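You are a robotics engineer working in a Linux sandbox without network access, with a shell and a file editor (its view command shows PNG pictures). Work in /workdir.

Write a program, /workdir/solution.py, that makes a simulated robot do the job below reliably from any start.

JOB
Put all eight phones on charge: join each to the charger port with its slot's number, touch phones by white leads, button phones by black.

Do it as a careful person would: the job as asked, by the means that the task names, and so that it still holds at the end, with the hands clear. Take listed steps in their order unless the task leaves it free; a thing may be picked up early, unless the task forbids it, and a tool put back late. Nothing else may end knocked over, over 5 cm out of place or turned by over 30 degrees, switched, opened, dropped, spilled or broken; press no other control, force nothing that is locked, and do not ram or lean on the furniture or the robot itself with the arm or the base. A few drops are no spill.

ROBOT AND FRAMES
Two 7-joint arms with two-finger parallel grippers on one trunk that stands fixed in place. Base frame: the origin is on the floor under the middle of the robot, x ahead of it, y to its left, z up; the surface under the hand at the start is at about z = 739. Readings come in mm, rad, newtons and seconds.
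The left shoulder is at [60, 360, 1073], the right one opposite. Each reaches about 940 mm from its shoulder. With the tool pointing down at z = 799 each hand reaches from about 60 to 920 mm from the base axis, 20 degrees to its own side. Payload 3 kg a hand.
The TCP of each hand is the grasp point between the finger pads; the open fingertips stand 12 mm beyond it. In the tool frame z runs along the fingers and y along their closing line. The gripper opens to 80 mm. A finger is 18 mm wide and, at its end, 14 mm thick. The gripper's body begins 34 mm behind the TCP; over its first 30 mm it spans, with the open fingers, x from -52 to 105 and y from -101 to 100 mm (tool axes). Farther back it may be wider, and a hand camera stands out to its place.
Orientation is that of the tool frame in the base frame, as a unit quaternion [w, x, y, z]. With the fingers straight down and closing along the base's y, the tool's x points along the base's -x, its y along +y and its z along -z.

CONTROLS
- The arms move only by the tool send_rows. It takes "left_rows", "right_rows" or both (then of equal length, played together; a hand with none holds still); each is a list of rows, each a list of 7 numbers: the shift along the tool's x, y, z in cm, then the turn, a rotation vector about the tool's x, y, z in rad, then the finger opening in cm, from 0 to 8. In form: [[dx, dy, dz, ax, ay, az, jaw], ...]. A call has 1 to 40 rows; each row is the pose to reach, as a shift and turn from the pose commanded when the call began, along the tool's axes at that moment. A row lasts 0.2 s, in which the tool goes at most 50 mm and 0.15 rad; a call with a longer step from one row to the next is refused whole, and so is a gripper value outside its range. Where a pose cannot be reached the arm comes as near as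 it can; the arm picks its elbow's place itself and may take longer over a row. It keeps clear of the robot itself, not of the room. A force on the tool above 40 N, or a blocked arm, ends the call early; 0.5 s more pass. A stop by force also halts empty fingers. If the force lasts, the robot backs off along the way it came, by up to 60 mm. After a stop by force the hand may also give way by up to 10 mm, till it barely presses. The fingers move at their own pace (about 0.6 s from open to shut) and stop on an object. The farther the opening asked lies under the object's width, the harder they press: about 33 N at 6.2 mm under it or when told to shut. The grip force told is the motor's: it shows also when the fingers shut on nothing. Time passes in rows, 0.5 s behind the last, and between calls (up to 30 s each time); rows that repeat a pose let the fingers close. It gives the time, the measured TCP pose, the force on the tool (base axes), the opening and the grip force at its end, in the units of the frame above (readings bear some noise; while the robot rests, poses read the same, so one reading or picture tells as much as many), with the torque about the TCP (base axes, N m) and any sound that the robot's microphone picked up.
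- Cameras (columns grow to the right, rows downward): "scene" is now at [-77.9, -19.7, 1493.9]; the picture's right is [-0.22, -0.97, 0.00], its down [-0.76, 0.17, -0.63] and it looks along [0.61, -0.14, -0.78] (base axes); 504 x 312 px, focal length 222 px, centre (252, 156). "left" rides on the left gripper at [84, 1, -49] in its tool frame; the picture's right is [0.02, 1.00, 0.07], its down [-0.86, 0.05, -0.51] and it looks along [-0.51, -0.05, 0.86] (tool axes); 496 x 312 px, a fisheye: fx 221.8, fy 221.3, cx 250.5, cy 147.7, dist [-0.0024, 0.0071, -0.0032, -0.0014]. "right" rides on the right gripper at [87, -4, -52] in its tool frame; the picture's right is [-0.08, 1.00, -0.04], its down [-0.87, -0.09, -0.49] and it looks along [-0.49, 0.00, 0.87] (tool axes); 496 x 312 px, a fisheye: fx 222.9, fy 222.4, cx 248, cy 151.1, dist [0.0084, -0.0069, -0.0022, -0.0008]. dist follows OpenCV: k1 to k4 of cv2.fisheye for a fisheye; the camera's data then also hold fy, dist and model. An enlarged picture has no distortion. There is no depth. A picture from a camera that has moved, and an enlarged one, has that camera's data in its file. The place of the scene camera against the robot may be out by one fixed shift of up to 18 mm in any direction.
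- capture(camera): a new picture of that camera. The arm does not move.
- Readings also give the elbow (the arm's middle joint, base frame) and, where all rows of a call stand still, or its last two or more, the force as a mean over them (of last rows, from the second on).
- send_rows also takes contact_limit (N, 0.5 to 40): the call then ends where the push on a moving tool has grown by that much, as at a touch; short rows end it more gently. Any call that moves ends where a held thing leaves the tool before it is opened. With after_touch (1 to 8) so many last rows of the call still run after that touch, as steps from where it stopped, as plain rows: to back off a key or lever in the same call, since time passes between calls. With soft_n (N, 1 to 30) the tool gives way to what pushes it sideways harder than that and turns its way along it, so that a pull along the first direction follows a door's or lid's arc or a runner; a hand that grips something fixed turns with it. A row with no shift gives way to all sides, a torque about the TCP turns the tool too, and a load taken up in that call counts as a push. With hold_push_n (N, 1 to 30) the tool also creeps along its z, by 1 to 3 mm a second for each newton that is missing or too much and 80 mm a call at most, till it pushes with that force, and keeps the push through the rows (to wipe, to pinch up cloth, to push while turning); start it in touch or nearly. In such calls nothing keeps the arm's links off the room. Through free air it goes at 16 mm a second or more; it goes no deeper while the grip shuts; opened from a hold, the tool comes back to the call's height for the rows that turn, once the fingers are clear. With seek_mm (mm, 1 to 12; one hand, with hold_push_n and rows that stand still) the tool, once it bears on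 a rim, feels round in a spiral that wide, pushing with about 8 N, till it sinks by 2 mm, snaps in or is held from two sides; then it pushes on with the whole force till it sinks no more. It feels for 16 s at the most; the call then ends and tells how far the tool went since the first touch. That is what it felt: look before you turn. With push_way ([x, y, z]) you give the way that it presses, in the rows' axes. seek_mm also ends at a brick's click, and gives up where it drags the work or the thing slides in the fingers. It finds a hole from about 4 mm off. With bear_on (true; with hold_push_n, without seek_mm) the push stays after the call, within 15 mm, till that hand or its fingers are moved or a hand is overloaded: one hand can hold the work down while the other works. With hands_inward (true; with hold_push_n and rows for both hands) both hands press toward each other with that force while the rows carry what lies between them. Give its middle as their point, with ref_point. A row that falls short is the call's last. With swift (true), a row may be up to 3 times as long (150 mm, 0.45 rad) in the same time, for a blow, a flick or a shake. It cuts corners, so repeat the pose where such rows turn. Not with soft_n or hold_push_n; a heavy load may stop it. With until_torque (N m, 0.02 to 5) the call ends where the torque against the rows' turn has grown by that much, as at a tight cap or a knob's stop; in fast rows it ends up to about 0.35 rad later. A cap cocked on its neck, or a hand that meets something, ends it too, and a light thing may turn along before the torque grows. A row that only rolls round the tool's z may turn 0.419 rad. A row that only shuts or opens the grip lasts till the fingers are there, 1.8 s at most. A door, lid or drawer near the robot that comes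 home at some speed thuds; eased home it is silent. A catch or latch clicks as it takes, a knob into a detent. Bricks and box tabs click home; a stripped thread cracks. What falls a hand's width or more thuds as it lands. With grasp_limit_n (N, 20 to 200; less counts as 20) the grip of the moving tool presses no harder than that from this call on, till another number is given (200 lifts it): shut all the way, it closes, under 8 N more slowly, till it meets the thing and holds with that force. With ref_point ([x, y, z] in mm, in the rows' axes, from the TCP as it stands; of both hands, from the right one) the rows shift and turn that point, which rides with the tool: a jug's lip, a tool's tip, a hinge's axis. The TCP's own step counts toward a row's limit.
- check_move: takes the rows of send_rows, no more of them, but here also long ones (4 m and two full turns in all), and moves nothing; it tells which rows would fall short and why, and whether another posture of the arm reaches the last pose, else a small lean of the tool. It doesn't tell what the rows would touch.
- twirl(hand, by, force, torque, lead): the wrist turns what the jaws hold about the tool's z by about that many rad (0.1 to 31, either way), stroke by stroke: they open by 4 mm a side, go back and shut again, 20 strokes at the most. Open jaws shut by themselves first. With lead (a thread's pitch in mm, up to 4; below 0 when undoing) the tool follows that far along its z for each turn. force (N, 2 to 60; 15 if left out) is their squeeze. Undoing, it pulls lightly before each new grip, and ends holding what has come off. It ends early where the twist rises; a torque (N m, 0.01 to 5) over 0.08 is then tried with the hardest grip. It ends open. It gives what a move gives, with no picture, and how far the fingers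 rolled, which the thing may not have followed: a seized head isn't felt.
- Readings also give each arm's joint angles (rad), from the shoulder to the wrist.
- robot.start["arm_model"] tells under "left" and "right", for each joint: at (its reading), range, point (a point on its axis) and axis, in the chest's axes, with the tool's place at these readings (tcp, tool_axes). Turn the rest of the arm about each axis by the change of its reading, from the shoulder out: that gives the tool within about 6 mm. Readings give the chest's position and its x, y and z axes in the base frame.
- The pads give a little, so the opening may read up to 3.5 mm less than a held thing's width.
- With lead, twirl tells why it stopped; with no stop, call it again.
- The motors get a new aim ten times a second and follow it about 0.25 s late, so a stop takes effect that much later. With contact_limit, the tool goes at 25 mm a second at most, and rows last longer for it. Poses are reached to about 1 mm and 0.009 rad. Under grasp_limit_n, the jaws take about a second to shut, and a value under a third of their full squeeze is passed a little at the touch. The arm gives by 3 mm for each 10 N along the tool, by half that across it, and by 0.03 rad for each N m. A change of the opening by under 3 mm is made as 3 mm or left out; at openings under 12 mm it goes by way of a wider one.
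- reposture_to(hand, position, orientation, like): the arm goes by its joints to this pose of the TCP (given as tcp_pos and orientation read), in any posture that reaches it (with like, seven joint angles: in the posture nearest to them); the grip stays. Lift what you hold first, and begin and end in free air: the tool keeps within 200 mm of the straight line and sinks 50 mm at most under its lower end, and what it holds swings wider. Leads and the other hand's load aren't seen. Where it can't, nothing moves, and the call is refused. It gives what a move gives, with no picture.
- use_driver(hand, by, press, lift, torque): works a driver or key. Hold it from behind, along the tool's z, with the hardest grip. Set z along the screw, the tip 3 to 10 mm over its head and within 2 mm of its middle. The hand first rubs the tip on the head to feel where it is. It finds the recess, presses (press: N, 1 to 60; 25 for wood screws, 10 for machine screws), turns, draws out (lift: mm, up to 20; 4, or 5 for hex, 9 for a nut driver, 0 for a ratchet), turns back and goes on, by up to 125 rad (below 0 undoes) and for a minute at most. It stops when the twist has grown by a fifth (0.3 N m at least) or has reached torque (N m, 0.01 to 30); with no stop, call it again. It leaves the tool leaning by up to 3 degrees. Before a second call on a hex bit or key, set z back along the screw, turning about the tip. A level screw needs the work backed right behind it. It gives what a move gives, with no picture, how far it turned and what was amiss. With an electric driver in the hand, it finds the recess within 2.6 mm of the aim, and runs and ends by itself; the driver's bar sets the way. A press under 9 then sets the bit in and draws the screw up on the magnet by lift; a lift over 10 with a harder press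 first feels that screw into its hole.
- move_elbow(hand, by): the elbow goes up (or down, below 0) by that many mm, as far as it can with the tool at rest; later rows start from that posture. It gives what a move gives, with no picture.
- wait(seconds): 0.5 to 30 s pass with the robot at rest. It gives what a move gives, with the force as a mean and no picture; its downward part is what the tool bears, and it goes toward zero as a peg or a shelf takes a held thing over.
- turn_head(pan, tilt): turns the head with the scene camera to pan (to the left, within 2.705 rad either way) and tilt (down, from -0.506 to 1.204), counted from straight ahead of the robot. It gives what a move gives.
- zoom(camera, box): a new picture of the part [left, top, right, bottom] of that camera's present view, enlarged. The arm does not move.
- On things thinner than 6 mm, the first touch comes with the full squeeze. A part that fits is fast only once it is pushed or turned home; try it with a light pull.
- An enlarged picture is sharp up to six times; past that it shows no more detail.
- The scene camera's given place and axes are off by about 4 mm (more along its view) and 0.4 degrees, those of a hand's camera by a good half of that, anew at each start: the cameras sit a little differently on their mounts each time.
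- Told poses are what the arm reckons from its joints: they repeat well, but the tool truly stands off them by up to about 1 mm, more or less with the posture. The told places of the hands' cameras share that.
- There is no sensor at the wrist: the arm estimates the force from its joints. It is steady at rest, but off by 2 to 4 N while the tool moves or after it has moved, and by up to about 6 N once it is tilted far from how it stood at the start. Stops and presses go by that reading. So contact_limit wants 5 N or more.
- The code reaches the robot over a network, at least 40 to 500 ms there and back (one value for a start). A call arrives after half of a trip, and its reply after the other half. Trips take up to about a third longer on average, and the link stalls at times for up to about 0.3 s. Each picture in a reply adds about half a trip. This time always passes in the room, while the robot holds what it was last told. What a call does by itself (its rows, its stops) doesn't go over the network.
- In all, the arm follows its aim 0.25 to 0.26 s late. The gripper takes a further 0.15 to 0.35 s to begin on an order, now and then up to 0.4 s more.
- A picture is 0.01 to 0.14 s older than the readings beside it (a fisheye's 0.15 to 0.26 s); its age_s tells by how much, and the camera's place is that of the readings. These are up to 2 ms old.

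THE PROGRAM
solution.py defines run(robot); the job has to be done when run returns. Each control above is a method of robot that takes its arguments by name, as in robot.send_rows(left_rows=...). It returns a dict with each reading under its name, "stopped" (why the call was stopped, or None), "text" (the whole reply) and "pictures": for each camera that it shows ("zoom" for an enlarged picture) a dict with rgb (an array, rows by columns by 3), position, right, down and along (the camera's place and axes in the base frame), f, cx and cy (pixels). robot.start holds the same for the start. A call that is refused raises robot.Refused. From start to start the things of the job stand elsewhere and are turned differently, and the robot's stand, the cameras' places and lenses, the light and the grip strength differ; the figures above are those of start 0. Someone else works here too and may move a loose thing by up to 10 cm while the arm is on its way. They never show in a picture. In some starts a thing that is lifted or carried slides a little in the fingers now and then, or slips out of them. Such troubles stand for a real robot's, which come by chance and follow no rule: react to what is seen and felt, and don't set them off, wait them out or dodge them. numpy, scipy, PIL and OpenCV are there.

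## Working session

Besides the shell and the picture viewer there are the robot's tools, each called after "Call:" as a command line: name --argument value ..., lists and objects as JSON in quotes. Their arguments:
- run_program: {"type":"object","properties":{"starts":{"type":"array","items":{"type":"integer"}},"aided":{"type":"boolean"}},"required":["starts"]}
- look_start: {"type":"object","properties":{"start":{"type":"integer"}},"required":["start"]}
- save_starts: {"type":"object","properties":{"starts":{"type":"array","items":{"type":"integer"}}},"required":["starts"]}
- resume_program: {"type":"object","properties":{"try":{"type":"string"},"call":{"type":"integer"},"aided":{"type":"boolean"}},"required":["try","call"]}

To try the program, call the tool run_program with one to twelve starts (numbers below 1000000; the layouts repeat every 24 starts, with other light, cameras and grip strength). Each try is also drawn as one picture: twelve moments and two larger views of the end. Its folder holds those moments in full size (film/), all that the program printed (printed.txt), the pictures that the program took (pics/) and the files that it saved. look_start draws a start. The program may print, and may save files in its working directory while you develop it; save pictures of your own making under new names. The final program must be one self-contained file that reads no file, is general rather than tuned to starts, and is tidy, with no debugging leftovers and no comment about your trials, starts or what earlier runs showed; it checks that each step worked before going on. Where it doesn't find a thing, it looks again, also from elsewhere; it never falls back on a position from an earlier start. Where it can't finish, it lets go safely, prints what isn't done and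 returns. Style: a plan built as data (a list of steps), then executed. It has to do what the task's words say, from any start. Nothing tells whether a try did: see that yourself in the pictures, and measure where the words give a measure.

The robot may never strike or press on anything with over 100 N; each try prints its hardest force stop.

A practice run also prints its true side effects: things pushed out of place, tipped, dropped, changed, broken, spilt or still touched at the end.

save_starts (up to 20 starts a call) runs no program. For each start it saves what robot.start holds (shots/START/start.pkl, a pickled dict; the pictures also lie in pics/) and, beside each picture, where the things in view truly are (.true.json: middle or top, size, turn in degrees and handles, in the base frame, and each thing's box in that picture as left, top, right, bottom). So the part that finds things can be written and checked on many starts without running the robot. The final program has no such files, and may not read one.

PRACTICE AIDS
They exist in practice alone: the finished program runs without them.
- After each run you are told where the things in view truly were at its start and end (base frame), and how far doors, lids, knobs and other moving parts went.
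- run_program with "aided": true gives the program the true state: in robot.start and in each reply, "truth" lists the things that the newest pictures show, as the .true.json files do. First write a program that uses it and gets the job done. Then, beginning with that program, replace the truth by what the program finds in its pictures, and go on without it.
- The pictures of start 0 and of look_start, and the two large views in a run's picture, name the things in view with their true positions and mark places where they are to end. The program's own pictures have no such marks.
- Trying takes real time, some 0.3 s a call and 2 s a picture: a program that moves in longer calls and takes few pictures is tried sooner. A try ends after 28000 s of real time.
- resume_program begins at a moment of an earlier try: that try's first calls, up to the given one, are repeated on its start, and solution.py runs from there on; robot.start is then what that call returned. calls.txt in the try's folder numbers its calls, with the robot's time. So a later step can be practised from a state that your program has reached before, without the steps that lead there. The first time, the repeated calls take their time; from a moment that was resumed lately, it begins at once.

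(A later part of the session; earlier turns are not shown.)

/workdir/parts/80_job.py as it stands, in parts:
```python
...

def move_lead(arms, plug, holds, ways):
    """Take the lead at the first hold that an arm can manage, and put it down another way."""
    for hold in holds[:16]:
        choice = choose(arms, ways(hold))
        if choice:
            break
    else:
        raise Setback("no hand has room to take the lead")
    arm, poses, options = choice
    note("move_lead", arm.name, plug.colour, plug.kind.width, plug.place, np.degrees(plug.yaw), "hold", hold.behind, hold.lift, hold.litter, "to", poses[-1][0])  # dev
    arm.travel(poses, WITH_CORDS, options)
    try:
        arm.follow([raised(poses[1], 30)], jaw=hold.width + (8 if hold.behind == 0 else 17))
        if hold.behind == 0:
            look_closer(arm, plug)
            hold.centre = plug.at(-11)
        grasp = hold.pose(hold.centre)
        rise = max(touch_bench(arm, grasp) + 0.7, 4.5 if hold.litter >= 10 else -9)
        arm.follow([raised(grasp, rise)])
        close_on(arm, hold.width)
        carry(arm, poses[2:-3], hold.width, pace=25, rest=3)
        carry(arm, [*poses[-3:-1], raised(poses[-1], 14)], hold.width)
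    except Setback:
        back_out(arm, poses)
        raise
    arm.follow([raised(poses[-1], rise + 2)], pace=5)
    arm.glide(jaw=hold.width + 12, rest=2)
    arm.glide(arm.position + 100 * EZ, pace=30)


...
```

Call:
run_program --starts '[0,1,2,3,4,5,6,7,8,9,10,11]'

```text
start 0: the program ran to its end; ended at 667 s after 349 calls; force stops 0; side effects: none; picture: runs/017_start0/film.png
truly, at the start (base frame, mm): charging lead middle [549.0, 139.0, 741.0]; charger plug middle [525.0, 31.0, 744.0], turned 178.0 degrees; phone plug middle [567.0, 31.0, 743.0], turned 178.0 degrees; charging lead middle [744.0, 25.0, 741.0]; charging lead middle [480.0, -530.0, 742.0]; charger plug middle [473.0, -418.0, 744.0], turned -2.0 degrees; phone plug middle [511.0, -426.0, 743.0], turned -5.0 degrees; charging lead middle [573.0, -573.0, 741.0]; charger plug middle [541.0, -467.0, 744.0], turned 6.0 degrees; phone plug middle [583.0, -464.0, 743.0], turned 6.0 degrees; charging lead middle [382.0, 99.0, 742.0]; charger plug middle [357.0, -9.0, 744.0], turned 178.0 degrees; phone plug middle [399.0, -13.0, 744.0], turned 178.0 degrees; charging lead middle [344.0, 8.0, 741.0]; charger plug middle [359.0, -102.0, 744.0], turned -161.0 degrees; phone plug middle [399.0, -91.0, 744.0], turned -161.0 degrees
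truly, at the end (base frame, mm): charging lead middle [549.0, 139.0, 741.0]; charger plug middle [525.0, 31.0, 744.0], turned 178.0 degrees; phone plug middle [567.0, 31.0, 743.0], turned 178.0 degrees; charging lead middle [744.0, 25.0, 741.0]; charger plug middle [682.0, -67.0, 744.0], turned 157.0 degrees; charging lead middle [480.0, -530.0, 742.0]; charger plug middle [473.0, -418.0, 744.0], turned -2.0 degrees; phone plug middle [511.0, -426.0, 743.0], turned -5.0 degrees; charging lead middle [573.0, -573.0, 741.0]; charger plug middle [541.0, -467.0, 744.0], turned 6.0 degrees; phone plug middle [583.0, -464.0, 743.0], turned 6.0 degrees; charging lead middle [510.0, -293.0, 860.0]; charger plug middle [444.0, -321.0, 781.0], turned 84.0 degrees; phone plug middle [533.0, -358.0, 875.0], turned -96.0 degrees; charging lead middle [272.0, -161.0, 737.0]; charger plug middle [336.0, -297.0, 746.0], turned -149.0 degrees
Not done: connect 7 -1

start 1: the program ran to its end; ended at 374 s after 214 calls; force stops 0; side effects: none; picture: runs/017_start1/film.png
truly, at the start (base frame, mm): charging lead middle [444.0, 23.0, 751.0]; charger plug middle [474.0, -92.0, 752.0], turned -158.0 degrees; phone plug middle [513.0, -51.0, 752.0], turned -161.0 degrees; charging lead middle [627.0, 1.0, 750.0]; phone plug middle [700.0, -80.0, 752.0], turned -149.0 degrees; charging lead middle [526.0, -615.0, 750.0]; charger plug middle [498.0, -508.0, 752.0], turned 4.0 degrees; phone plug middle [540.0, -506.0, 752.0], turned 4.0 degrees; charging lead middle [678.0, -606.0, 750.0]; charger plug middle [644.0, -501.0, 752.0], turned 7.0 degrees; phone plug middle [686.0, -497.0, 752.0], turned 7.0 degrees; charging lead middle [324.0, -30.0, 750.0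]; charger plug middle [293.0, -136.0, 752.0], turned 175.0 degrees; phone plug middle [335.0, -142.0, 753.0], turned 175.0 degrees; charging lead middle [416.0, 43.0, 751.0]; charger plug middle [387.0, -63.0, 752.0], turned 172.0 degrees
truly, at the end (base frame, mm): charging lead middle [444.0, 23.0, 751.0]; charger plug middle [474.0, -92.0, 752.0], turned -158.0 degrees; phone plug middle [513.0, -51.0, 752.0], turned -161.0 degrees; charging lead middle [627.0, 1.0, 750.0]; charger plug middle [665.0, -103.0, 752.0], turned -149.0 degrees; phone plug middle [700.0, -80.0, 752.0], turned -149.0 degrees; charging lead middle [530.0, -613.0, 750.0]; charger plug middle [498.0, -506.0, 752.0], turned 17.0 degrees; phone plug middle [540.0, -506.0, 752.0], turned 4.0 degrees; charging lead middle [678.0, -606.0, 750.0]; charger plug middle [644.0, -501.0, 752.0], turned 7.0 degrees; phone plug middle [686.0, -497.0, 752.0], turned 7.0 degrees; charging lead middle [324.0, -30.0, 750.0]; charger plug middle [293.0, -136.0, 752.0], turned 175.0 degrees; phone plug middle [335.0, -142.0, 753.0], turned 175.0 degrees; charging lead middle [416.0, 43.0, 751.0]
Not done: connect 8 -1

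start 2: the program ran to its end; ended at 649 s after 444 calls; force stops 0; side effects: none; picture: runs/017_start2/film.png
truly, at the start (base frame, mm): charging lead middle [497.0, 367.0, 745.0]; charger plug middle [460.0, 262.0, 747.0], turned 171.0 degrees; phone plug middle [501.0, 257.0, 747.0], turned 171.0 degrees; charging lead middle [619.0, 374.0, 745.0]; charger plug middle [572.0, 273.0, 747.0], turned 166.0 degrees; phone plug middle [613.0, 265.0, 747.0], turned 166.0 degrees; charging lead middle [529.0, -320.0, 745.0]; charger plug middle [520.0, -210.0, 747.0], turned -6.0 degrees; phone plug middle [562.0, -216.0, 747.0], turned -6.0 degrees; charging lead middle [765.0, -154.0, 745.0]; charger plug middle [707.0, -66.0, 747.0], turned 33.0 degrees; phone plug middle [743.0, -44.0, 747.0], turned 33.0 degrees; charging lead middle [311.0, 308.0, 745.0]; charger plug middle [299.0, 198.0, 747.0], turned -175.0 degrees; phone plug middle [341.0, 199.0, 748.0], turned -175.0 degrees; charging lead middle [376.0, 310.0, 745.0]
truly, at the end (base frame, mm): charging lead middle [497.0, 367.0, 745.0]; charger plug middle [460.0, 262.0, 747.0], turned 171.0 degrees; phone plug middle [501.0, 257.0, 747.0], turned 171.0 degrees; charging lead middle [619.0, 374.0, 745.0]; charger plug middle [572.0, 273.0, 747.0], turned 166.0 degrees; phone plug middle [613.0, 265.0, 747.0], turned 166.0 degrees; charging lead middle [529.0, -320.0, 745.0]; charger plug middle [520.0, -210.0, 747.0], turned -6.0 degrees; phone plug middle [562.0, -216.0, 747.0], turned -6.0 degrees; charging lead middle [765.0, -154.0, 745.0]; charger plug middle [707.0, -66.0, 747.0], turned 33.0 degrees; phone plug middle [743.0, -44.0, 747.0], turned 33.0 degrees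; charging lead middle [311.0, 308.0, 745.0]; charger plug middle [299.0, 198.0, 747.0], turned -175.0 degrees; phone plug middle [341.0, 199.0, 748.0], turned -175.0 degrees; charging lead middle [376.0, 310.0, 745.0]
Not done: connect 8 -1

start 3: the program ran to its end; ended at 471 s after 262 calls; force stops 0; side effects: none; picture: runs/017_start3/film.png
truly, at the start (base frame, mm): charging lead middle [568.0, 219.0, 740.0]; charger plug middle [548.0, 110.0, 742.0], turned -179.0 degrees; phone plug middle [590.0, 112.0, 742.0], turned -179.0 degrees; charging lead middle [700.0, 258.0, 740.0]; charger plug middle [633.0, 169.0, 742.0], turned 154.0 degrees; phone plug middle [672.0, 152.0, 742.0], turned 154.0 degrees; charging lead middle [560.0, -445.0, 740.0]; charger plug middle [533.0, -343.0, 742.0], turned 2.0 degrees; phone plug middle [569.0, -333.0, 742.0], turned 0.0 degrees; charging lead middle [755.0, -395.0, 740.0]; charger plug middle [708.0, -295.0, 742.0], turned 14.0 degrees; phone plug middle [749.0, -286.0, 742.0], turned 14.0 degrees; charging lead middle [405.0, 166.0, 740.0]; charger plug middle [399.0, 56.0, 742.0], turned -172.0 degrees; phone plug middle [441.0, 59.0, 742.0], turned -172.0 degrees; charging lead middle [508.0, 285.0, 740.0]
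truly, at the end (base frame, mm): charging lead middle [568.0, 219.0, 740.0]; charger plug middle [548.0, 110.0, 742.0], turned -179.0 degrees; phone plug middle [590.0, 112.0, 742.0], turned -179.0 degrees; charging lead middle [700.0, 258.0, 740.0]; charger plug middle [633.0, 169.0, 742.0], turned 154.0 degrees; phone plug middle [672.0, 152.0, 742.0], turned 154.0 degrees; charging lead middle [560.0, -445.0, 740.0]; charger plug middle [533.0, -343.0, 742.0], turned 2.0 degrees; phone plug middle [569.0, -333.0, 742.0], turned 0.0 degrees; charging lead middle [755.0, -395.0, 740.0]; charger plug middle [708.0, -295.0, 742.0], turned 14.0 degrees; phone plug middle [749.0, -286.0, 742.0], turned 14.0 degrees; charging lead middle [405.0, 166.0, 740.0]; charger plug middle [399.0, 56.0, 742.0], turned -172.0 degrees; phone plug middle [441.0, 59.0, 742.0], turned -172.0 degrees; charging lead middle [508.0, 285.0, 740.0]
Not done: connect 7 -1

start 4: the program ran to its end; ended at 471 s after 278 calls; force stops 0; side effects: none; picture: runs/017_start4/film.png
truly, at the start (base frame, mm): charging lead middle [615.0, 222.0, 752.0]; charger plug middle [603.0, 113.0, 754.0], turned -175.0 degrees; phone plug middle [645.0, 117.0, 753.0], turned -175.0 degrees; charging lead middle [732.0, 190.0, 752.0]; charger plug middle [737.0, 79.0, 754.0], turned -166.0 degrees; phone plug middle [778.0, 90.0, 753.0], turned -166.0 degrees; charging lead middle [540.0, -476.0, 752.0]; charger plug middle [543.0, -365.0, 754.0], turned -13.0 degrees; phone plug middle [584.0, -376.0, 753.0], turned -13.0 degrees; charging lead middle [743.0, -417.0, 752.0]; charging lead middle [432.0, 185.0, 752.0]; charger plug middle [414.0, 75.0, 754.0], turned -178.0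 degrees; phone plug middle [457.0, 74.0, 754.0], turned -178.0 degrees; charging lead middle [537.0, 157.0, 752.0]; charger plug middle [522.0, 47.0, 754.0], turned -177.0 degrees; phone plug middle [564.0, 47.0, 754.0], turned -177.0 degrees
truly, at the end (base frame, mm): charging lead middle [615.0, 222.0, 752.0]; charger plug middle [603.0, 113.0, 754.0], turned -175.0 degrees; phone plug middle [645.0, 117.0, 753.0], turned -175.0 degrees; charging lead middle [732.0, 190.0, 752.0]; charger plug middle [737.0, 79.0, 754.0], turned -166.0 degrees; phone plug middle [778.0, 90.0, 753.0], turned -166.0 degrees; charging lead middle [540.0, -476.0, 752.0]; charger plug middle [543.0, -365.0, 754.0], turned -13.0 degrees; phone plug middle [584.0, -376.0, 753.0], turned -13.0 degrees; charging lead middle [743.0, -417.0, 752.0]; phone plug middle [782.0, -315.0, 753.0], turned -10.0 degrees; charging lead middle [601.0, -240.0, 870.0]; charger plug middle [524.0, -265.0, 791.0], turned 87.0 degrees; phone plug middle [615.0, -298.0, 886.0], turned 86.0 degrees; charging lead middle [537.0, 155.0, 752.0]; charger plug middle [523.0, 44.0, 754.0], turned -176.0 degrees
Not done: connect 7 -1

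start 5: the program ran to its end; ended at 256 s after 182 calls; force stops 0; side effects: none; picture: runs/017_start5/film.png
truly, at the start (base frame, mm): charging lead middle [508.0, 172.0, 742.0]; charger plug middle [473.0, 67.0, 744.0], turned 173.0 degrees; phone plug middle [515.0, 63.0, 744.0], turned 173.0 degrees; charging lead middle [719.0, 45.0, 742.0]; phone plug middle [697.0, -64.0, 744.0], turned 152.0 degrees; charging lead middle [440.0, -542.0, 742.0]; charger plug middle [437.0, -431.0, 744.0], turned -9.0 degrees; phone plug middle [478.0, -439.0, 744.0], turned -9.0 degrees; charging lead middle [621.0, -499.0, 742.0]; charger plug middle [592.0, -392.0, 744.0], turned 4.0 degrees; phone plug middle [634.0, -391.0, 744.0], turned 4.0 degrees; charging lead middle [358.0, 123.0, 742.0]; charger plug middle [327.0, 17.0, 744.0], turned 174.0 degrees; phone plug middle [368.0, 10.0, 745.0], turned 174.0 degrees; charging lead middle [413.0, 234.0, 742.0]; charger plug middle [425.0, 124.0, 744.0], turned -163.0 degrees
truly, at the end (base frame, mm): charging lead middle [508.0, 172.0, 742.0]; charger plug middle [473.0, 67.0, 744.0], turned 173.0 degrees; phone plug middle [515.0, 63.0, 744.0], turned 173.0 degrees; charging lead middle [719.0, 45.0, 742.0]; charging lead middle [440.0, -542.0, 742.0]; charger plug middle [437.0, -431.0, 744.0], turned -9.0 degrees; phone plug middle [478.0, -439.0, 744.0], turned -9.0 degrees; charging lead middle [621.0, -499.0, 742.0]; charger plug middle [592.0, -392.0, 744.0], turned 4.0 degrees; phone plug middle [634.0, -391.0, 744.0], turned 4.0 degrees; charging lead middle [402.0, -130.0, 772.0]; charger plug middle [415.0, -259.0, 783.0], turned 84.0 degrees; phone plug middle [404.0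, 53.0, 747.0], turned -4.0 degrees; charging lead middle [414.0, 234.0, 742.0]; charger plug middle [425.0, 124.0, 744.0], turned -164.0 degrees; phone plug middle [466.0, 134.0, 745.0], turned -163.0 degrees
Not done: connect 8 -1

start 6: the program ran to its end; ended at 312 s after 138 calls; force stops 0; side effects: none; picture: runs/017_start6/film.png
truly, at the start (base frame, mm): charging lead middle [554.0, 267.0, 751.0]; charger plug middle [516.0, 163.0, 753.0], turned 171.0 degrees; phone plug middle [558.0, 158.0, 752.0], turned 171.0 degrees; charging lead middle [698.0, 140.0, 751.0]; phone plug middle [729.0, 35.0, 752.0], turned -174.0 degrees; charging lead middle [525.0, -428.0, 751.0]; charger plug middle [495.0, -321.0, 753.0], turned 5.0 degrees; phone plug middle [537.0, -319.0, 752.0], turned 5.0 degrees; charging lead middle [718.0, -437.0, 751.0]; charger plug middle [696.0, -329.0, 753.0], turned 0.0 degrees; phone plug middle [738.0, -330.0, 752.0], turned 0.0 degrees; charging lead middle [405.0, 196.0, 751.0]; charger plug middle [385.0, 91.0, 753.0], turned 172.0 degrees; phone plug middle [427.0, 82.0, 753.0], turned 172.0 degrees; charging lead middle [475.0, 289.0, 751.0]; charger plug middle [435.0, 186.0, 753.0], turned 170.0 degrees
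truly, at the end (base frame, mm): charging lead middle [554.0, 267.0, 751.0]; charger plug middle [516.0, 163.0, 753.0], turned 171.0 degrees; phone plug middle [558.0, 158.0, 752.0], turned 171.0 degrees; charging lead middle [698.0, 140.0, 751.0]; charging lead middle [525.0, -428.0, 751.0]; charger plug middle [495.0, -321.0, 753.0], turned 5.0 degrees; phone plug middle [537.0, -319.0, 752.0], turned 5.0 degrees; charging lead middle [718.0, -437.0, 751.0]; charger plug middle [696.0, -329.0, 753.0], turned 0.0 degrees; phone plug middle [738.0, -330.0, 752.0], turned 0.0 degrees; charging lead middle [405.0, 196.0, 751.0]; charger plug middle [385.0, 91.0, 753.0], turned 172.0 degrees; phone plug middle [427.0, 82.0, 753.0], turned 172.0 degrees; charging lead middle [475.0, 289.0, 751.0]; charger plug middle [435.0, 186.0, 753.0], turned 170.0 degrees; phone plug middle [476.0, 176.0, 753.0], turned 170.0 degrees
Not done: connect 8 -1

start 7: the program ran to its end; ended at 186 s after 65 calls; force stops 0; side effects: none; picture: runs/017_start7/film.png
truly, at the start (base frame, mm): charging lead middle [546.0, 241.0, 736.0]; charger plug middle [507.0, 137.0, 739.0], turned 170.0 degrees; phone plug middle [548.0, 131.0, 738.0], turned 170.0 degrees; charging lead middle [652.0, 233.0, 736.0]; charger plug middle [634.0, 124.0, 739.0], turned -178.0 degrees; phone plug middle [676.0, 126.0, 738.0], turned -178.0 degrees; charging lead middle [467.0, -419.0, 736.0]; charger plug middle [454.0, -309.0, 739.0], turned -4.0 degrees; phone plug middle [496.0, -314.0, 738.0], turned -4.0 degrees; charging lead middle [551.0, -505.0, 736.0]; charger plug middle [523.0, -398.0, 739.0], turned 4.0 degrees; phone plug middle [565.0, -396.0, 738.0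], turned 4.0 degrees; charging lead middle [384.0, 295.0, 737.0]; charger plug middle [353.0, 198.0, 739.0], turned 168.0 degrees; phone plug middle [394.0, 187.0, 739.0], turned 168.0 degrees; charging lead middle [393.0, 108.0, 737.0]
truly, at the end (base frame, mm): charging lead middle [546.0, 241.0, 736.0]; charger plug middle [507.0, 137.0, 739.0], turned 170.0 degrees; phone plug middle [548.0, 131.0, 738.0], turned 170.0 degrees; charging lead middle [652.0, 233.0, 736.0]; charger plug middle [634.0, 124.0, 739.0], turned -178.0 degrees; phone plug middle [676.0, 126.0, 738.0], turned -178.0 degrees; charging lead middle [467.0, -419.0, 736.0]; charger plug middle [454.0, -309.0, 739.0], turned -4.0 degrees; phone plug middle [496.0, -314.0, 738.0], turned -4.0 degrees; charging lead middle [551.0, -505.0, 736.0]; charger plug middle [523.0, -398.0, 739.0], turned 4.0 degrees; phone plug middle [565.0, -396.0, 738.0], turned 4.0 degrees; charging lead middle [384.0, 295.0, 737.0]; charger plug middle [353.0, 198.0, 739.0], turned 168.0 degrees; phone plug middle [394.0, 187.0, 739.0], turned 168.0 degrees; charging lead middle [393.0, 108.0, 737.0]
Not done: connect 8 -1

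start 8: the program ran to its end; ended at 624 s after 420 calls; force stops 0; side effects: none; picture: runs/017_start8/film.png
truly, at the start (base frame, mm): charging lead middle [523.0, 267.0, 747.0]; charger plug middle [487.0, 162.0, 750.0], turned 172.0 degrees; phone plug middle [529.0, 158.0, 749.0], turned 172.0 degrees; charging lead middle [704.0, 299.0, 747.0]; charger plug middle [642.0, 212.0, 750.0], turned 147.0 degrees; phone plug middle [678.0, 190.0, 749.0], turned 147.0 degrees; charging lead middle [546.0, -364.0, 747.0]; charger plug middle [498.0, -265.0, 750.0], turned 15.0 degrees; phone plug middle [539.0, -255.0, 749.0], turned 15.0 degrees; charging lead middle [747.0, -250.0, 750.0]; charger plug middle [694.0, -165.0, 750.0], turned 39.0 degrees; phone plug middle [727.0, -140.0, 749.0], turned 39.0 degrees; charging lead middle [284.0, 187.0, 746.0]; charger plug middle [320.0, 82.0, 750.0], turned -150.0 degrees; phone plug middle [357.0, 101.0, 750.0], turned -150.0 degrees; charging lead middle [358.0, 274.0, 748.0]
truly, at the end (base frame, mm): charging lead middle [523.0, 267.0, 747.0]; charger plug middle [487.0, 162.0, 750.0], turned 172.0 degrees; phone plug middle [529.0, 158.0, 749.0], turned 172.0 degrees; charging lead middle [704.0, 299.0, 747.0]; charger plug middle [642.0, 212.0, 750.0], turned 147.0 degrees; phone plug middle [678.0, 190.0, 749.0], turned 147.0 degrees; charging lead middle [546.0, -364.0, 747.0]; charger plug middle [498.0, -265.0, 750.0], turned 15.0 degrees; phone plug middle [539.0, -255.0, 749.0], turned 15.0 degrees; charging lead middle [747.0, -250.0, 750.0]; charger plug middle [694.0, -165.0, 750.0], turned 39.0 degrees; phone plug middle [727.0, -140.0, 749.0], turned 39.0 degrees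; charging lead middle [541.0, -83.0, 838.0]; charger plug middle [408.0, -9.0, 760.0], turned 39.0 degrees; phone plug middle [557.0, -172.0, 882.0], turned 91.0 degrees; charging lead middle [358.0, 274.0, 748.0]
Not done: connect 7 -1

start 9: the program ran to its end; ended at 490 s after 273 calls; force stops 0; side effects: none; picture: runs/017_start9/film.png
truly, at the start (base frame, mm): charging lead middle [513.0, 236.0, 747.0]; charger plug middle [500.0, 126.0, 749.0], turned -176.0 degrees; phone plug middle [542.0, 130.0, 748.0], turned -176.0 degrees; charging lead middle [661.0, 292.0, 747.0]; charger plug middle [632.0, 185.0, 749.0], turned 176.0 degrees; phone plug middle [674.0, 183.0, 748.0], turned 176.0 degrees; charging lead middle [537.0, -406.0, 747.0]; charger plug middle [535.0, -295.0, 749.0], turned -10.0 degrees; phone plug middle [576.0, -304.0, 748.0], turned -10.0 degrees; charging lead middle [780.0, -397.0, 747.0]; charger plug middle [722.0, -307.0, 749.0], turned 29.0 degrees; phone plug middle [759.0, -287.0, 748.0], turned 29.0 degrees; charging lead middle [331.0, 132.0, 747.0]; charger plug middle [322.0, 21.0, 749.0], turned -174.0 degrees; phone plug middle [364.0, 23.0, 749.0], turned -174.0 degrees; charging lead middle [382.0, 196.0, 747.0]
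truly, at the end (base frame, mm): charging lead middle [513.0, 236.0, 747.0]; charger plug middle [500.0, 126.0, 749.0], turned -176.0 degrees; phone plug middle [542.0, 130.0, 748.0], turned -176.0 degrees; charging lead middle [661.0, 292.0, 747.0]; charger plug middle [632.0, 185.0, 749.0], turned 176.0 degrees; phone plug middle [674.0, 183.0, 748.0], turned 176.0 degrees; charging lead middle [537.0, -406.0, 747.0]; charger plug middle [535.0, -295.0, 749.0], turned -10.0 degrees; phone plug middle [576.0, -304.0, 748.0], turned -10.0 degrees; charging lead middle [780.0, -397.0, 747.0]; charger plug middle [722.0, -307.0, 749.0], turned 29.0 degrees; phone plug middle [759.0, -287.0, 748.0], turned 29.0 degrees; charging lead middle [331.0, 132.0, 747.0]; charger plug middle [322.0, 21.0, 749.0], turned -174.0 degrees; phone plug middle [364.0, 23.0, 749.0], turned -174.0 degrees; charging lead middle [382.0, 196.0, 747.0]
Not done: connect 7 -1

start 10: the program ran to its end; ended at 469 s after 258 calls; force stops 0; side effects: none; picture: runs/017_start10/film.png
truly, at the start (base frame, mm): charging lead middle [529.0, 305.0, 740.0]; charger plug middle [502.0, 197.0, 742.0], turned 177.0 degrees; phone plug middle [544.0, 196.0, 741.0], turned 177.0 degrees; charging lead middle [756.0, 160.0, 740.0]; phone plug middle [751.0, 48.0, 741.0], turned 152.0 degrees; charging lead middle [558.0, -411.0, 740.0]; charger plug middle [549.0, -299.0, 742.0], turned 3.0 degrees; phone plug middle [569.0, -308.0, 741.0], turned 1.0 degrees; charging lead middle [630.0, -384.0, 740.0]; charger plug middle [614.0, -274.0, 742.0], turned -2.0 degrees; phone plug middle [656.0, -277.0, 741.0], turned -2.0 degrees; charging lead middle [376.0, 297.0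, 741.0]; charger plug middle [335.0, 192.0, 742.0], turned 172.0 degrees; phone plug middle [376.0, 186.0, 742.0], turned 169.0 degrees; charging lead middle [385.0, 200.0, 740.0]; charger plug middle [378.0, 84.0, 742.0], turned -171.0 degrees
truly, at the end (base frame, mm): charging lead middle [529.0, 305.0, 740.0]; charger plug middle [502.0, 197.0, 742.0], turned 177.0 degrees; phone plug middle [544.0, 196.0, 741.0], turned 177.0 degrees; charging lead middle [756.0, 160.0, 740.0]; phone plug middle [751.0, 48.0, 741.0], turned 152.0 degrees; charging lead middle [558.0, -411.0, 740.0]; charger plug middle [549.0, -299.0, 742.0], turned 3.0 degrees; phone plug middle [569.0, -308.0, 741.0], turned 1.0 degrees; charging lead middle [630.0, -384.0, 740.0]; charger plug middle [614.0, -274.0, 742.0], turned -2.0 degrees; phone plug middle [656.0, -277.0, 741.0], turned -2.0 degrees; charging lead middle [376.0, 297.0, 741.0]; charger plug middle [335.0, 192.0, 742.0], turned 172.0 degrees; phone plug middle [376.0, 186.0, 742.0], turned 169.0 degrees; charging lead middle [385.0, 200.0, 740.0]; charger plug middle [378.0, 84.0, 742.0], turned -171.0 degrees
Not done: connect 8 -1

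start 11: the program ran to its end; ended at 1469 s after 875 calls; force stops 0; side effects: none; picture: runs/017_start11/film.png
truly, at the start (base frame, mm): charging lead middle [545.0, 282.0, 741.0]; charger plug middle [532.0, 172.0, 743.0], turned -176.0 degrees; phone plug middle [574.0, 177.0, 743.0], turned -176.0 degrees; charging lead middle [772.0, 296.0, 741.0]; charger plug middle [731.0, 200.0, 743.0], turned 155.0 degrees; phone plug middle [770.0, 184.0, 743.0], turned 155.0 degrees; charging lead middle [635.0, -436.0, 741.0]; charger plug middle [590.0, -335.0, 743.0], turned 13.0 degrees; phone plug middle [632.0, -326.0, 743.0], turned 13.0 degrees; charging lead middle [740.0, -403.0, 741.0]; charger plug middle [749.0, -293.0, 743.0], turned -15.0 degrees; phone plug middle [789.0, -305.0, 743.0], turned -15.0 degrees; charging lead middle [401.0, 183.0, 741.0]; charger plug middle [366.0, 76.0, 743.0], turned 173.0 degrees; phone plug middle [408.0, 71.0, 743.0], turned 173.0 degrees; charging lead middle [463.0, 229.0, 741.0]
truly, at the end (base frame, mm): charging lead middle [545.0, 282.0, 741.0]; charger plug middle [532.0, 172.0, 743.0], turned -176.0 degrees; phone plug middle [574.0, 177.0, 743.0], turned -176.0 degrees; charging lead middle [772.0, 296.0, 741.0]; charger plug middle [731.0, 200.0, 743.0], turned 155.0 degrees; phone plug middle [770.0, 184.0, 743.0], turned 155.0 degrees; charging lead middle [630.0, -129.0, 884.0]; charger plug middle [531.0, -55.0, 781.0], turned 97.0 degrees; phone plug middle [710.0, -183.0, 912.0], turned 94.0 degrees; charging lead middle [508.0, -154.0, 771.0]; charger plug middle [527.0, -25.0, 781.0], turned 95.0 degrees; phone plug middle [495.0, -334.0, 745.0], turned 175.0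 degrees; charging lead middle [582.0, -32.0, 839.0]; charger plug middle [537.0, -115.0, 781.0], turned 96.0 degrees; phone plug middle [620.0, -16.0, 876.0], turned 94.0 degrees; charging lead middle [585.0, 12.0, 844.0]
Not done: connect 3 -1
```

```bash
cd /workdir; cat > dev/sum.py <<'EOF'
"""sum.py RUN [starts]: one compact line of events for each try"""
import sys,glob,re
for f in sorted(glob.glob(f'/workdir/runs/{sys.argv[1]}_start*/log.txt'),key=lambda f:int(re.findall(r'start(\d+)',f)[0])):
    s=re.findall(r'start(\d+)',f)[0]
    if sys.argv[2:] and s not in sys.argv[2:]: continue
    out=[];probes=0
    for l in open(f):
        m=re.match(r'\[(\d+) (\d+)s\] +(.*)',l)
        if not m: continue
        c,t,x=m.groups(); w=x.split()
        if x.startswith('STEP connect'): out.append(f'#{w[2]}@{c}')
        elif w[0]=='probe': probes+=1
        elif w[0]=='SEATED': out.append(('C' if w[1]=='16' else 'P')+(str(probes) if probes>1 else '')); probes=0
        elif w[0]=='move_lead': out.append('m' if w[3]=='16' else 's')
        elif w[0]=='SETBACK': out.append(f'!{c}:'+' '.join(w[1:]).replace('the ','')[:26]); probes=0
        elif w[0] in('UNPLUG','PRESS','REFUSED','CANNOT','STOPPED','SHORT','FORCE','PULLED','MOVED','EMPTY'): out.append(f'{w[0]}@{c}')
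    o=[]
    for e in out:
        if o and e[0]!='#' and '@' in e and o[-1].split('@')[0]==e.split('@')[0]: o[-1]+='+'
        else: o.append(e)
    print(s,f'({t}s):',' '.join(o))
EOF
python dev/sum.py 017
```

```text
0 (664s): #8@34 m m C s PRESS@193 !211:plug does not snap home #8@211 s CANNOT@244+ P #7@276 !292:no hand has room to take l #7@292 !308:no hand has room to take l #7@308 m CANNOT@326++ !328:right arm finds no way #7@328 m CANNOT@345++ !347:right arm finds no way
1 (371s): #8@35 m CANNOT@45 REFUSED@48 CANNOT@49+ REFUSED@57 CANNOT@58+ REFUSED@64 CANNOT@65 !65:right arm finds no way #8@65 m !158:plug does not go in #8@158 m m !195:fingers do not hold what t #8@195 m !212:fingers do not hold what t
2 (646s): #8@39 m C s !135:fingers do not hold what t #8@135 s s s s UNPLUG@223 !236:lead's free end could not  #8@236 m !347:plug does not go in #8@347 m PRESS@426 !442:plug does not snap home
3 (465s): #8@38 m C CANNOT@105 P #7@133 m C !211:fingers do not hold what t #7@211 !227:fingers do not hold what t #7@227 !243:fingers do not hold what t #7@243 !259:fingers do not hold what t
4 (464s): #8@34 m C s P #7@148 m CANNOT@157++++++++ !180:right arm finds no way #7@180 m CANNOT@190++++++++ !206:right arm finds no way #7@206 m CANNOT@216++++++++ !241:right arm finds no way #7@241 m CANNOT@251++++++++ !275:right arm finds no way
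5 (252s): #8@39 m C3 s !125:fingers do not hold what t #8@125 s !143:fingers do not hold what t #8@143 s !161:fingers do not hold what t #8@161 s !179:fingers do not hold what t
6 (284s): #8@39 m REFUSED@68 SHORT@69 REFUSED@70 SHORT@71 REFUSED@72 SHORT@73 REFUSED@74 SHORT@75 REFUSED@76 SHORT@77 REFUSED@78 SHORT@79 REFUSED@80 SHORT@81 REFUSED@82 SHORT@83 REFUSED@84 SHORT@85 !85:left arm finds no way #8@85 m m !123:fingers do not hold what t #8@123 !130:no hand has room to take l #8@130 !136:no hand has room to take l
7 (151s): #8@39 !45:no hand has room to take l #8@45 !51:no hand has room to take l #8@51 !57:no hand has room to take l #8@57 !63:no hand has room to take l
8 (618s): #8@39 m m CANNOT@72++ !74:right arm finds no way #8@74 REFUSED@75 m C s !154:plug is not where it was #8@154 s REFUSED@167 CANNOT@168 REFUSED@170 CANNOT@171 REFUSED@174 P2 #7@246 m !352:plug does not go in #7@352 REFUSED@353 m !376:plug is not where it was #7@376 m !397:plug is not where it was #7@397 m !417:plug is not where it was
9 (484s): #8@39 m C CANNOT@105 P #7@132 m C3 CANNOT@210 !220:fingers do not hold what t #7@220 !237:fingers do not hold what t #7@237 !253:fingers do not hold what t #7@253 !270:fingers do not hold what t
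10 (463s): #8@39 m !137:plug does not go in #8@137 REFUSED@138 m PRESS@193 !206:plug does not snap home #8@206 m !231:fingers do not hold what t #8@231 m !255:fingers do not hold what t
11 (1464s): #8@39 m PRESS@102 P4 #7@147 m m C6 CANNOT@270 P #6@299 m PRESS@356 s !407:fingers do not hold what t #6@407 !426:fingers do not hold what t #6@426 P #5@461 m PRESS@519 !549:fingers do not hold what t #5@549 P #4@584 m FORCE@603 PRESS@641 CANNOT@663 P4 #3@698 m m C2 s !819:fingers do not hold what t #3@819 !837:fingers do not hold what t #3@837 !855:fingers do not hold what t #3@855 !873:fingers do not hold what t
```

```bash
cd /workdir && wc -l parts/*.py && cat parts/10_head.py parts/15_dev.py parts/20_model.py
```

```text
   85 parts/10_head.py
   47 parts/15_dev.py
   62 parts/20_model.py
  101 parts/30_kin.py
  108 parts/40_view.py
  240 parts/50_arm.py
   88 parts/60_station.py
  158 parts/65_chart.py
  202 parts/70_handle.py
  391 parts/80_job.py
 1482 total
"""Put eight phones on charge: each lead goes into its charger port, then into its phone.

Lengths are in mm. Places are given in the bench frame: its origin lies on the bench
under the middle of the charger's ports, x runs toward the rack, y to the left, z up.
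"""
from dataclasses import dataclass

import cv2
import numpy as np
from scipy.optimize import least_squares
from scipy.sparse.csgraph import dijkstra
from scipy.spatial.transform import Rotation

# ---------------------------------------------------------------- geometry

EX, EY, EZ = np.eye(3)
DOWN = np.diag([-1.0, 1.0, -1.0])


def vec(*values):
    return np.array(values, float)


def unit(v):
    return v / (np.linalg.norm(v, axis=-1, keepdims=True) + 1e-12)


def turn(rotvec):
    return Rotation.from_rotvec(rotvec).as_matrix()


def rotvec_of(matrix):
    return Rotation.from_matrix(matrix).as_rotvec()


def heading(angle):
    return np.stack([np.cos(angle), np.sin(angle), np.zeros_like(angle)], -1)


def attitude(camera_side, lift):
    """Tool axes with the camera toward a heading, raised (or lowered) by an angle."""
    return turn(EZ * (camera_side - np.pi)) @ turn(EY * lift) @ DOWN


def in_steps(poses, shift, twist):
    """The poses with others between them, at most that many mm and rad apart."""
    track = [poses[0]]
    for (start, was), (end, tool) in zip(poses, poses[1:]):
        change = rotvec_of(was.T @ tool)
        count = int(np.ceil(max(1, np.linalg.norm(end - start) / shift, np.linalg.norm(change) / twist)))
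        track += [(start + (end - start) * share, was @ turn(change * share))
                  for share in np.arange(1, count + 1) / count]
    return track


def wrapped(angle):
    return (angle + np.pi) % (2 * np.pi) - np.pi


def grid(*axes):
    return np.stack(np.meshgrid(*axes, indexing="ij"), -1).astype(float)


def span(half, step):
    count = int(round(half / step))
    return np.arange(-count, count + 1) * float(step)


def ring(corners):
    return np.stack([corners, np.roll(corners, -1, 0)], 1)


def oblong(depth, width):
    corners = [(1, 1), (1, 0), (1, -1), (0, -1), (-1, -1), (-1, 0), (-1, 1), (0, 1)]
    return ring(np.array([(x * depth / 2, y * width / 2, 0) for x, y in corners]))


def circle(diameter):
    return ring(heading(np.arange(12) * np.pi / 6) * diameter / 2)


class Setback(Exception):
    """A step did not work; it may be tried again."""


import pickle, time  # dev
np.set_printoptions(precision=2, suppress=True, linewidth=200)  # dev
LOG = []  # dev
CALLS = [0, 0.0]  # dev
def note(*a):  # dev
    LOG.append(f"[{CALLS[0]} {CALLS[1]:.0f}s] " + " ".join(f"{x:.2f}" if isinstance(x, (float, np.floating)) else str(x) for x in a))  # dev
    if CALLS[0]: open("log.txt", "w").write("\n".join(LOG) + "\n")  # dev
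    elif 'STEP' not in LOG[-1]: print(LOG[-1])  # dev
def keep(name, thing):  # dev
    if CALLS[0]: pickle.dump([{k: v for k, v in t.__dict__.items() if k != "blurred"} if isinstance(t, View) else t for t in thing] if isinstance(thing, tuple) else thing, open(f"{name}.pkl", "wb"))  # dev
class Counting:  # dev
    def __init__(self, robot): self._r = robot  # dev
    def __getattr__(self, n):  # dev
        v = getattr(self._r, n)  # dev
        if n in ("start", "Refused"): return v  # dev
        def f(**k):  # dev
            CALLS[0] += 1  # dev
            try: r = v(**k)  # dev
            except self._r.Refused as e: note("REFUSED", n, str(e)[:150]); raise  # dev
            CALLS[1] = r.get("clock", CALLS[1])  # dev
            with open("trace.pkl", "ab") as out: pickle.dump((CALLS[0], n, k, {a: b for a, b in r.items() if a != "pictures"}), out)  # dev
            for p in (r.get("pictures") or {}).values(): p["call"] = CALLS[0]  # dev
            if r.get("stopped") and "contact_limit" not in k: note("STOPPED", n, r["stopped"])  # dev
            return r  # dev
        return f  # dev
RESUME = None  # dev
def snapshot(job, index):  # dev
    start = {k: v for k, v in job.robot.start.items() if k not in ("truth", "text")}  # dev
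    start["pictures"] = {n: dict(p, rgb=p["rgb"].shape) for n, p in start["pictures"].items()}  # dev
    keep(f"state{CALLS[0]}", dict(index=index, start=start, job={k: v for k, v in job.__dict__.items() if k not in ("robot", "arms", "arm_at")},  # dev
         arms={a.name: {k: v for k, v in a.__dict__.items() if k not in ("robot", "other", "reply", "linkage", "random", "lens")} for a in job.arms}))  # dev
def dev_start(robot):  # dev
    robot = Counting(robot)  # dev
    if not RESUME: return robot, Job(robot), 0  # dev
    import base64  # dev
    state, now = pickle.loads(base64.b64decode(RESUME[1])), robot.start  # dev
    for p in state["start"]["pictures"].values(): p["rgb"] = np.zeros(p["rgb"], np.uint8)  # dev
    robot.start = state["start"]  # dev
    job = Job(robot)  # dev
    job.__dict__.update(state["job"])  # dev
    CALLS[:] = RESUME[0], now["clock"]  # dev
    for a in job.arms:  # dev
        a.__dict__.update(state["arms"][a.name])  # dev
        a.reply = now if "left_tcp_pos" in now else robot.wait(seconds=0.5)  # dev
        a.set_frame(a.frame)  # dev
        a.jaw = min(a.opening, 80)  # dev
    return robot, job, state["index"]  # dev
# ---------------------------------------------------------------- the equipment

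BENCH_HEIGHT = 739.0
BENCH_TOP = np.array([[-180, -458], [308, 450]], float)
CHARGER_TOP = 30.0
PORTS = {n: vec(0, 135 - 30 * n, CHARGER_TOP) for n in range(1, 9)}
SOCKETS = {n: vec(164, 220 - 88 * n, 161) if n <= 4 else vec(92, 572 - 88 * n, 127)
           for n in range(1, 9)}

# Boxes (low corner, high corner) that the arms keep out of.
STATION = np.array([
    [[-31, -128, 0], [25, 128, 30]],         # charger
    [[-14, -152, 0], [12, 152, 7]],          # its screws
    [[53, -179, 0], [199, 179, 55]],         # rack
    [[84, -158, 0], [100, 158, 127]],        # button phones
    [[157, -170, 0], [171, 170, 161]],       # touch phones
], float)
MAINS_CORD = np.array([[20, -8, 0], [310, 8, 12]], float)
FIXTURES = np.concatenate([STATION, [
    [[306, -2000, 0], [900, 2000, 2000]],    # wall
    [[265, -50, 180], [900, 50, 300]],       # wall outlet
    [[-200, 448, 0], [900, 2000, 25]],       # the neighbour's mat
    [[150, 500, 0], [900, 2000, 330]],       # the neighbour's board
    [[-400, -2000, 0], [900, -540, 90]],     # things on the next table
]])
WITH_CORDS = np.concatenate([FIXTURES, [[[-40, -130, 0], [60, 130, 130]], [[30, -160, 0], [190, 160, 230]]]])

BODY, SLEEVE, CORD = 24.0, 8.0, 365.0


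@dataclass(eq=False)
class Kind:
    """A kind of plug. Its frame lies where the pin leaves the body, with x toward the tip."""
    width: float
    thick: float
    pin_width: float
    pin_thick: float
    pin: float
    rim: np.ndarray


CHARGER_PLUG = Kind(16, 9, 12, 4.5, 9, oblong(5.6, 13.2))
PHONE_PLUGS = {"white": Kind(12, 8, 8.3, 2.6, 6, np.vstack([oblong(3.4, 9), oblong(5.2, 10.8)])),
               "black": Kind(9.5, 9.5, 3.3, 1, 14, np.vstack([circle(4.4), circle(6.2)]))}
COLOURS = {n: "white" if n <= 4 else "black" for n in SOCKETS}
LANDMARKS = ([(place, CHARGER_PLUG.rim) for place in PORTS.values()]
             + [(place, PHONE_PLUGS[COLOURS[n]].rim) for n, place in SOCKETS.items()])


@dataclass(eq=False)
class Plug:
    """A plug that lies on the bench."""
    kind: Kind
    colour: str
    place: np.ndarray
    yaw: float
    likeness: float

    def at(self, ahead):
        return self.place + ahead * heading(self.yaw)
```

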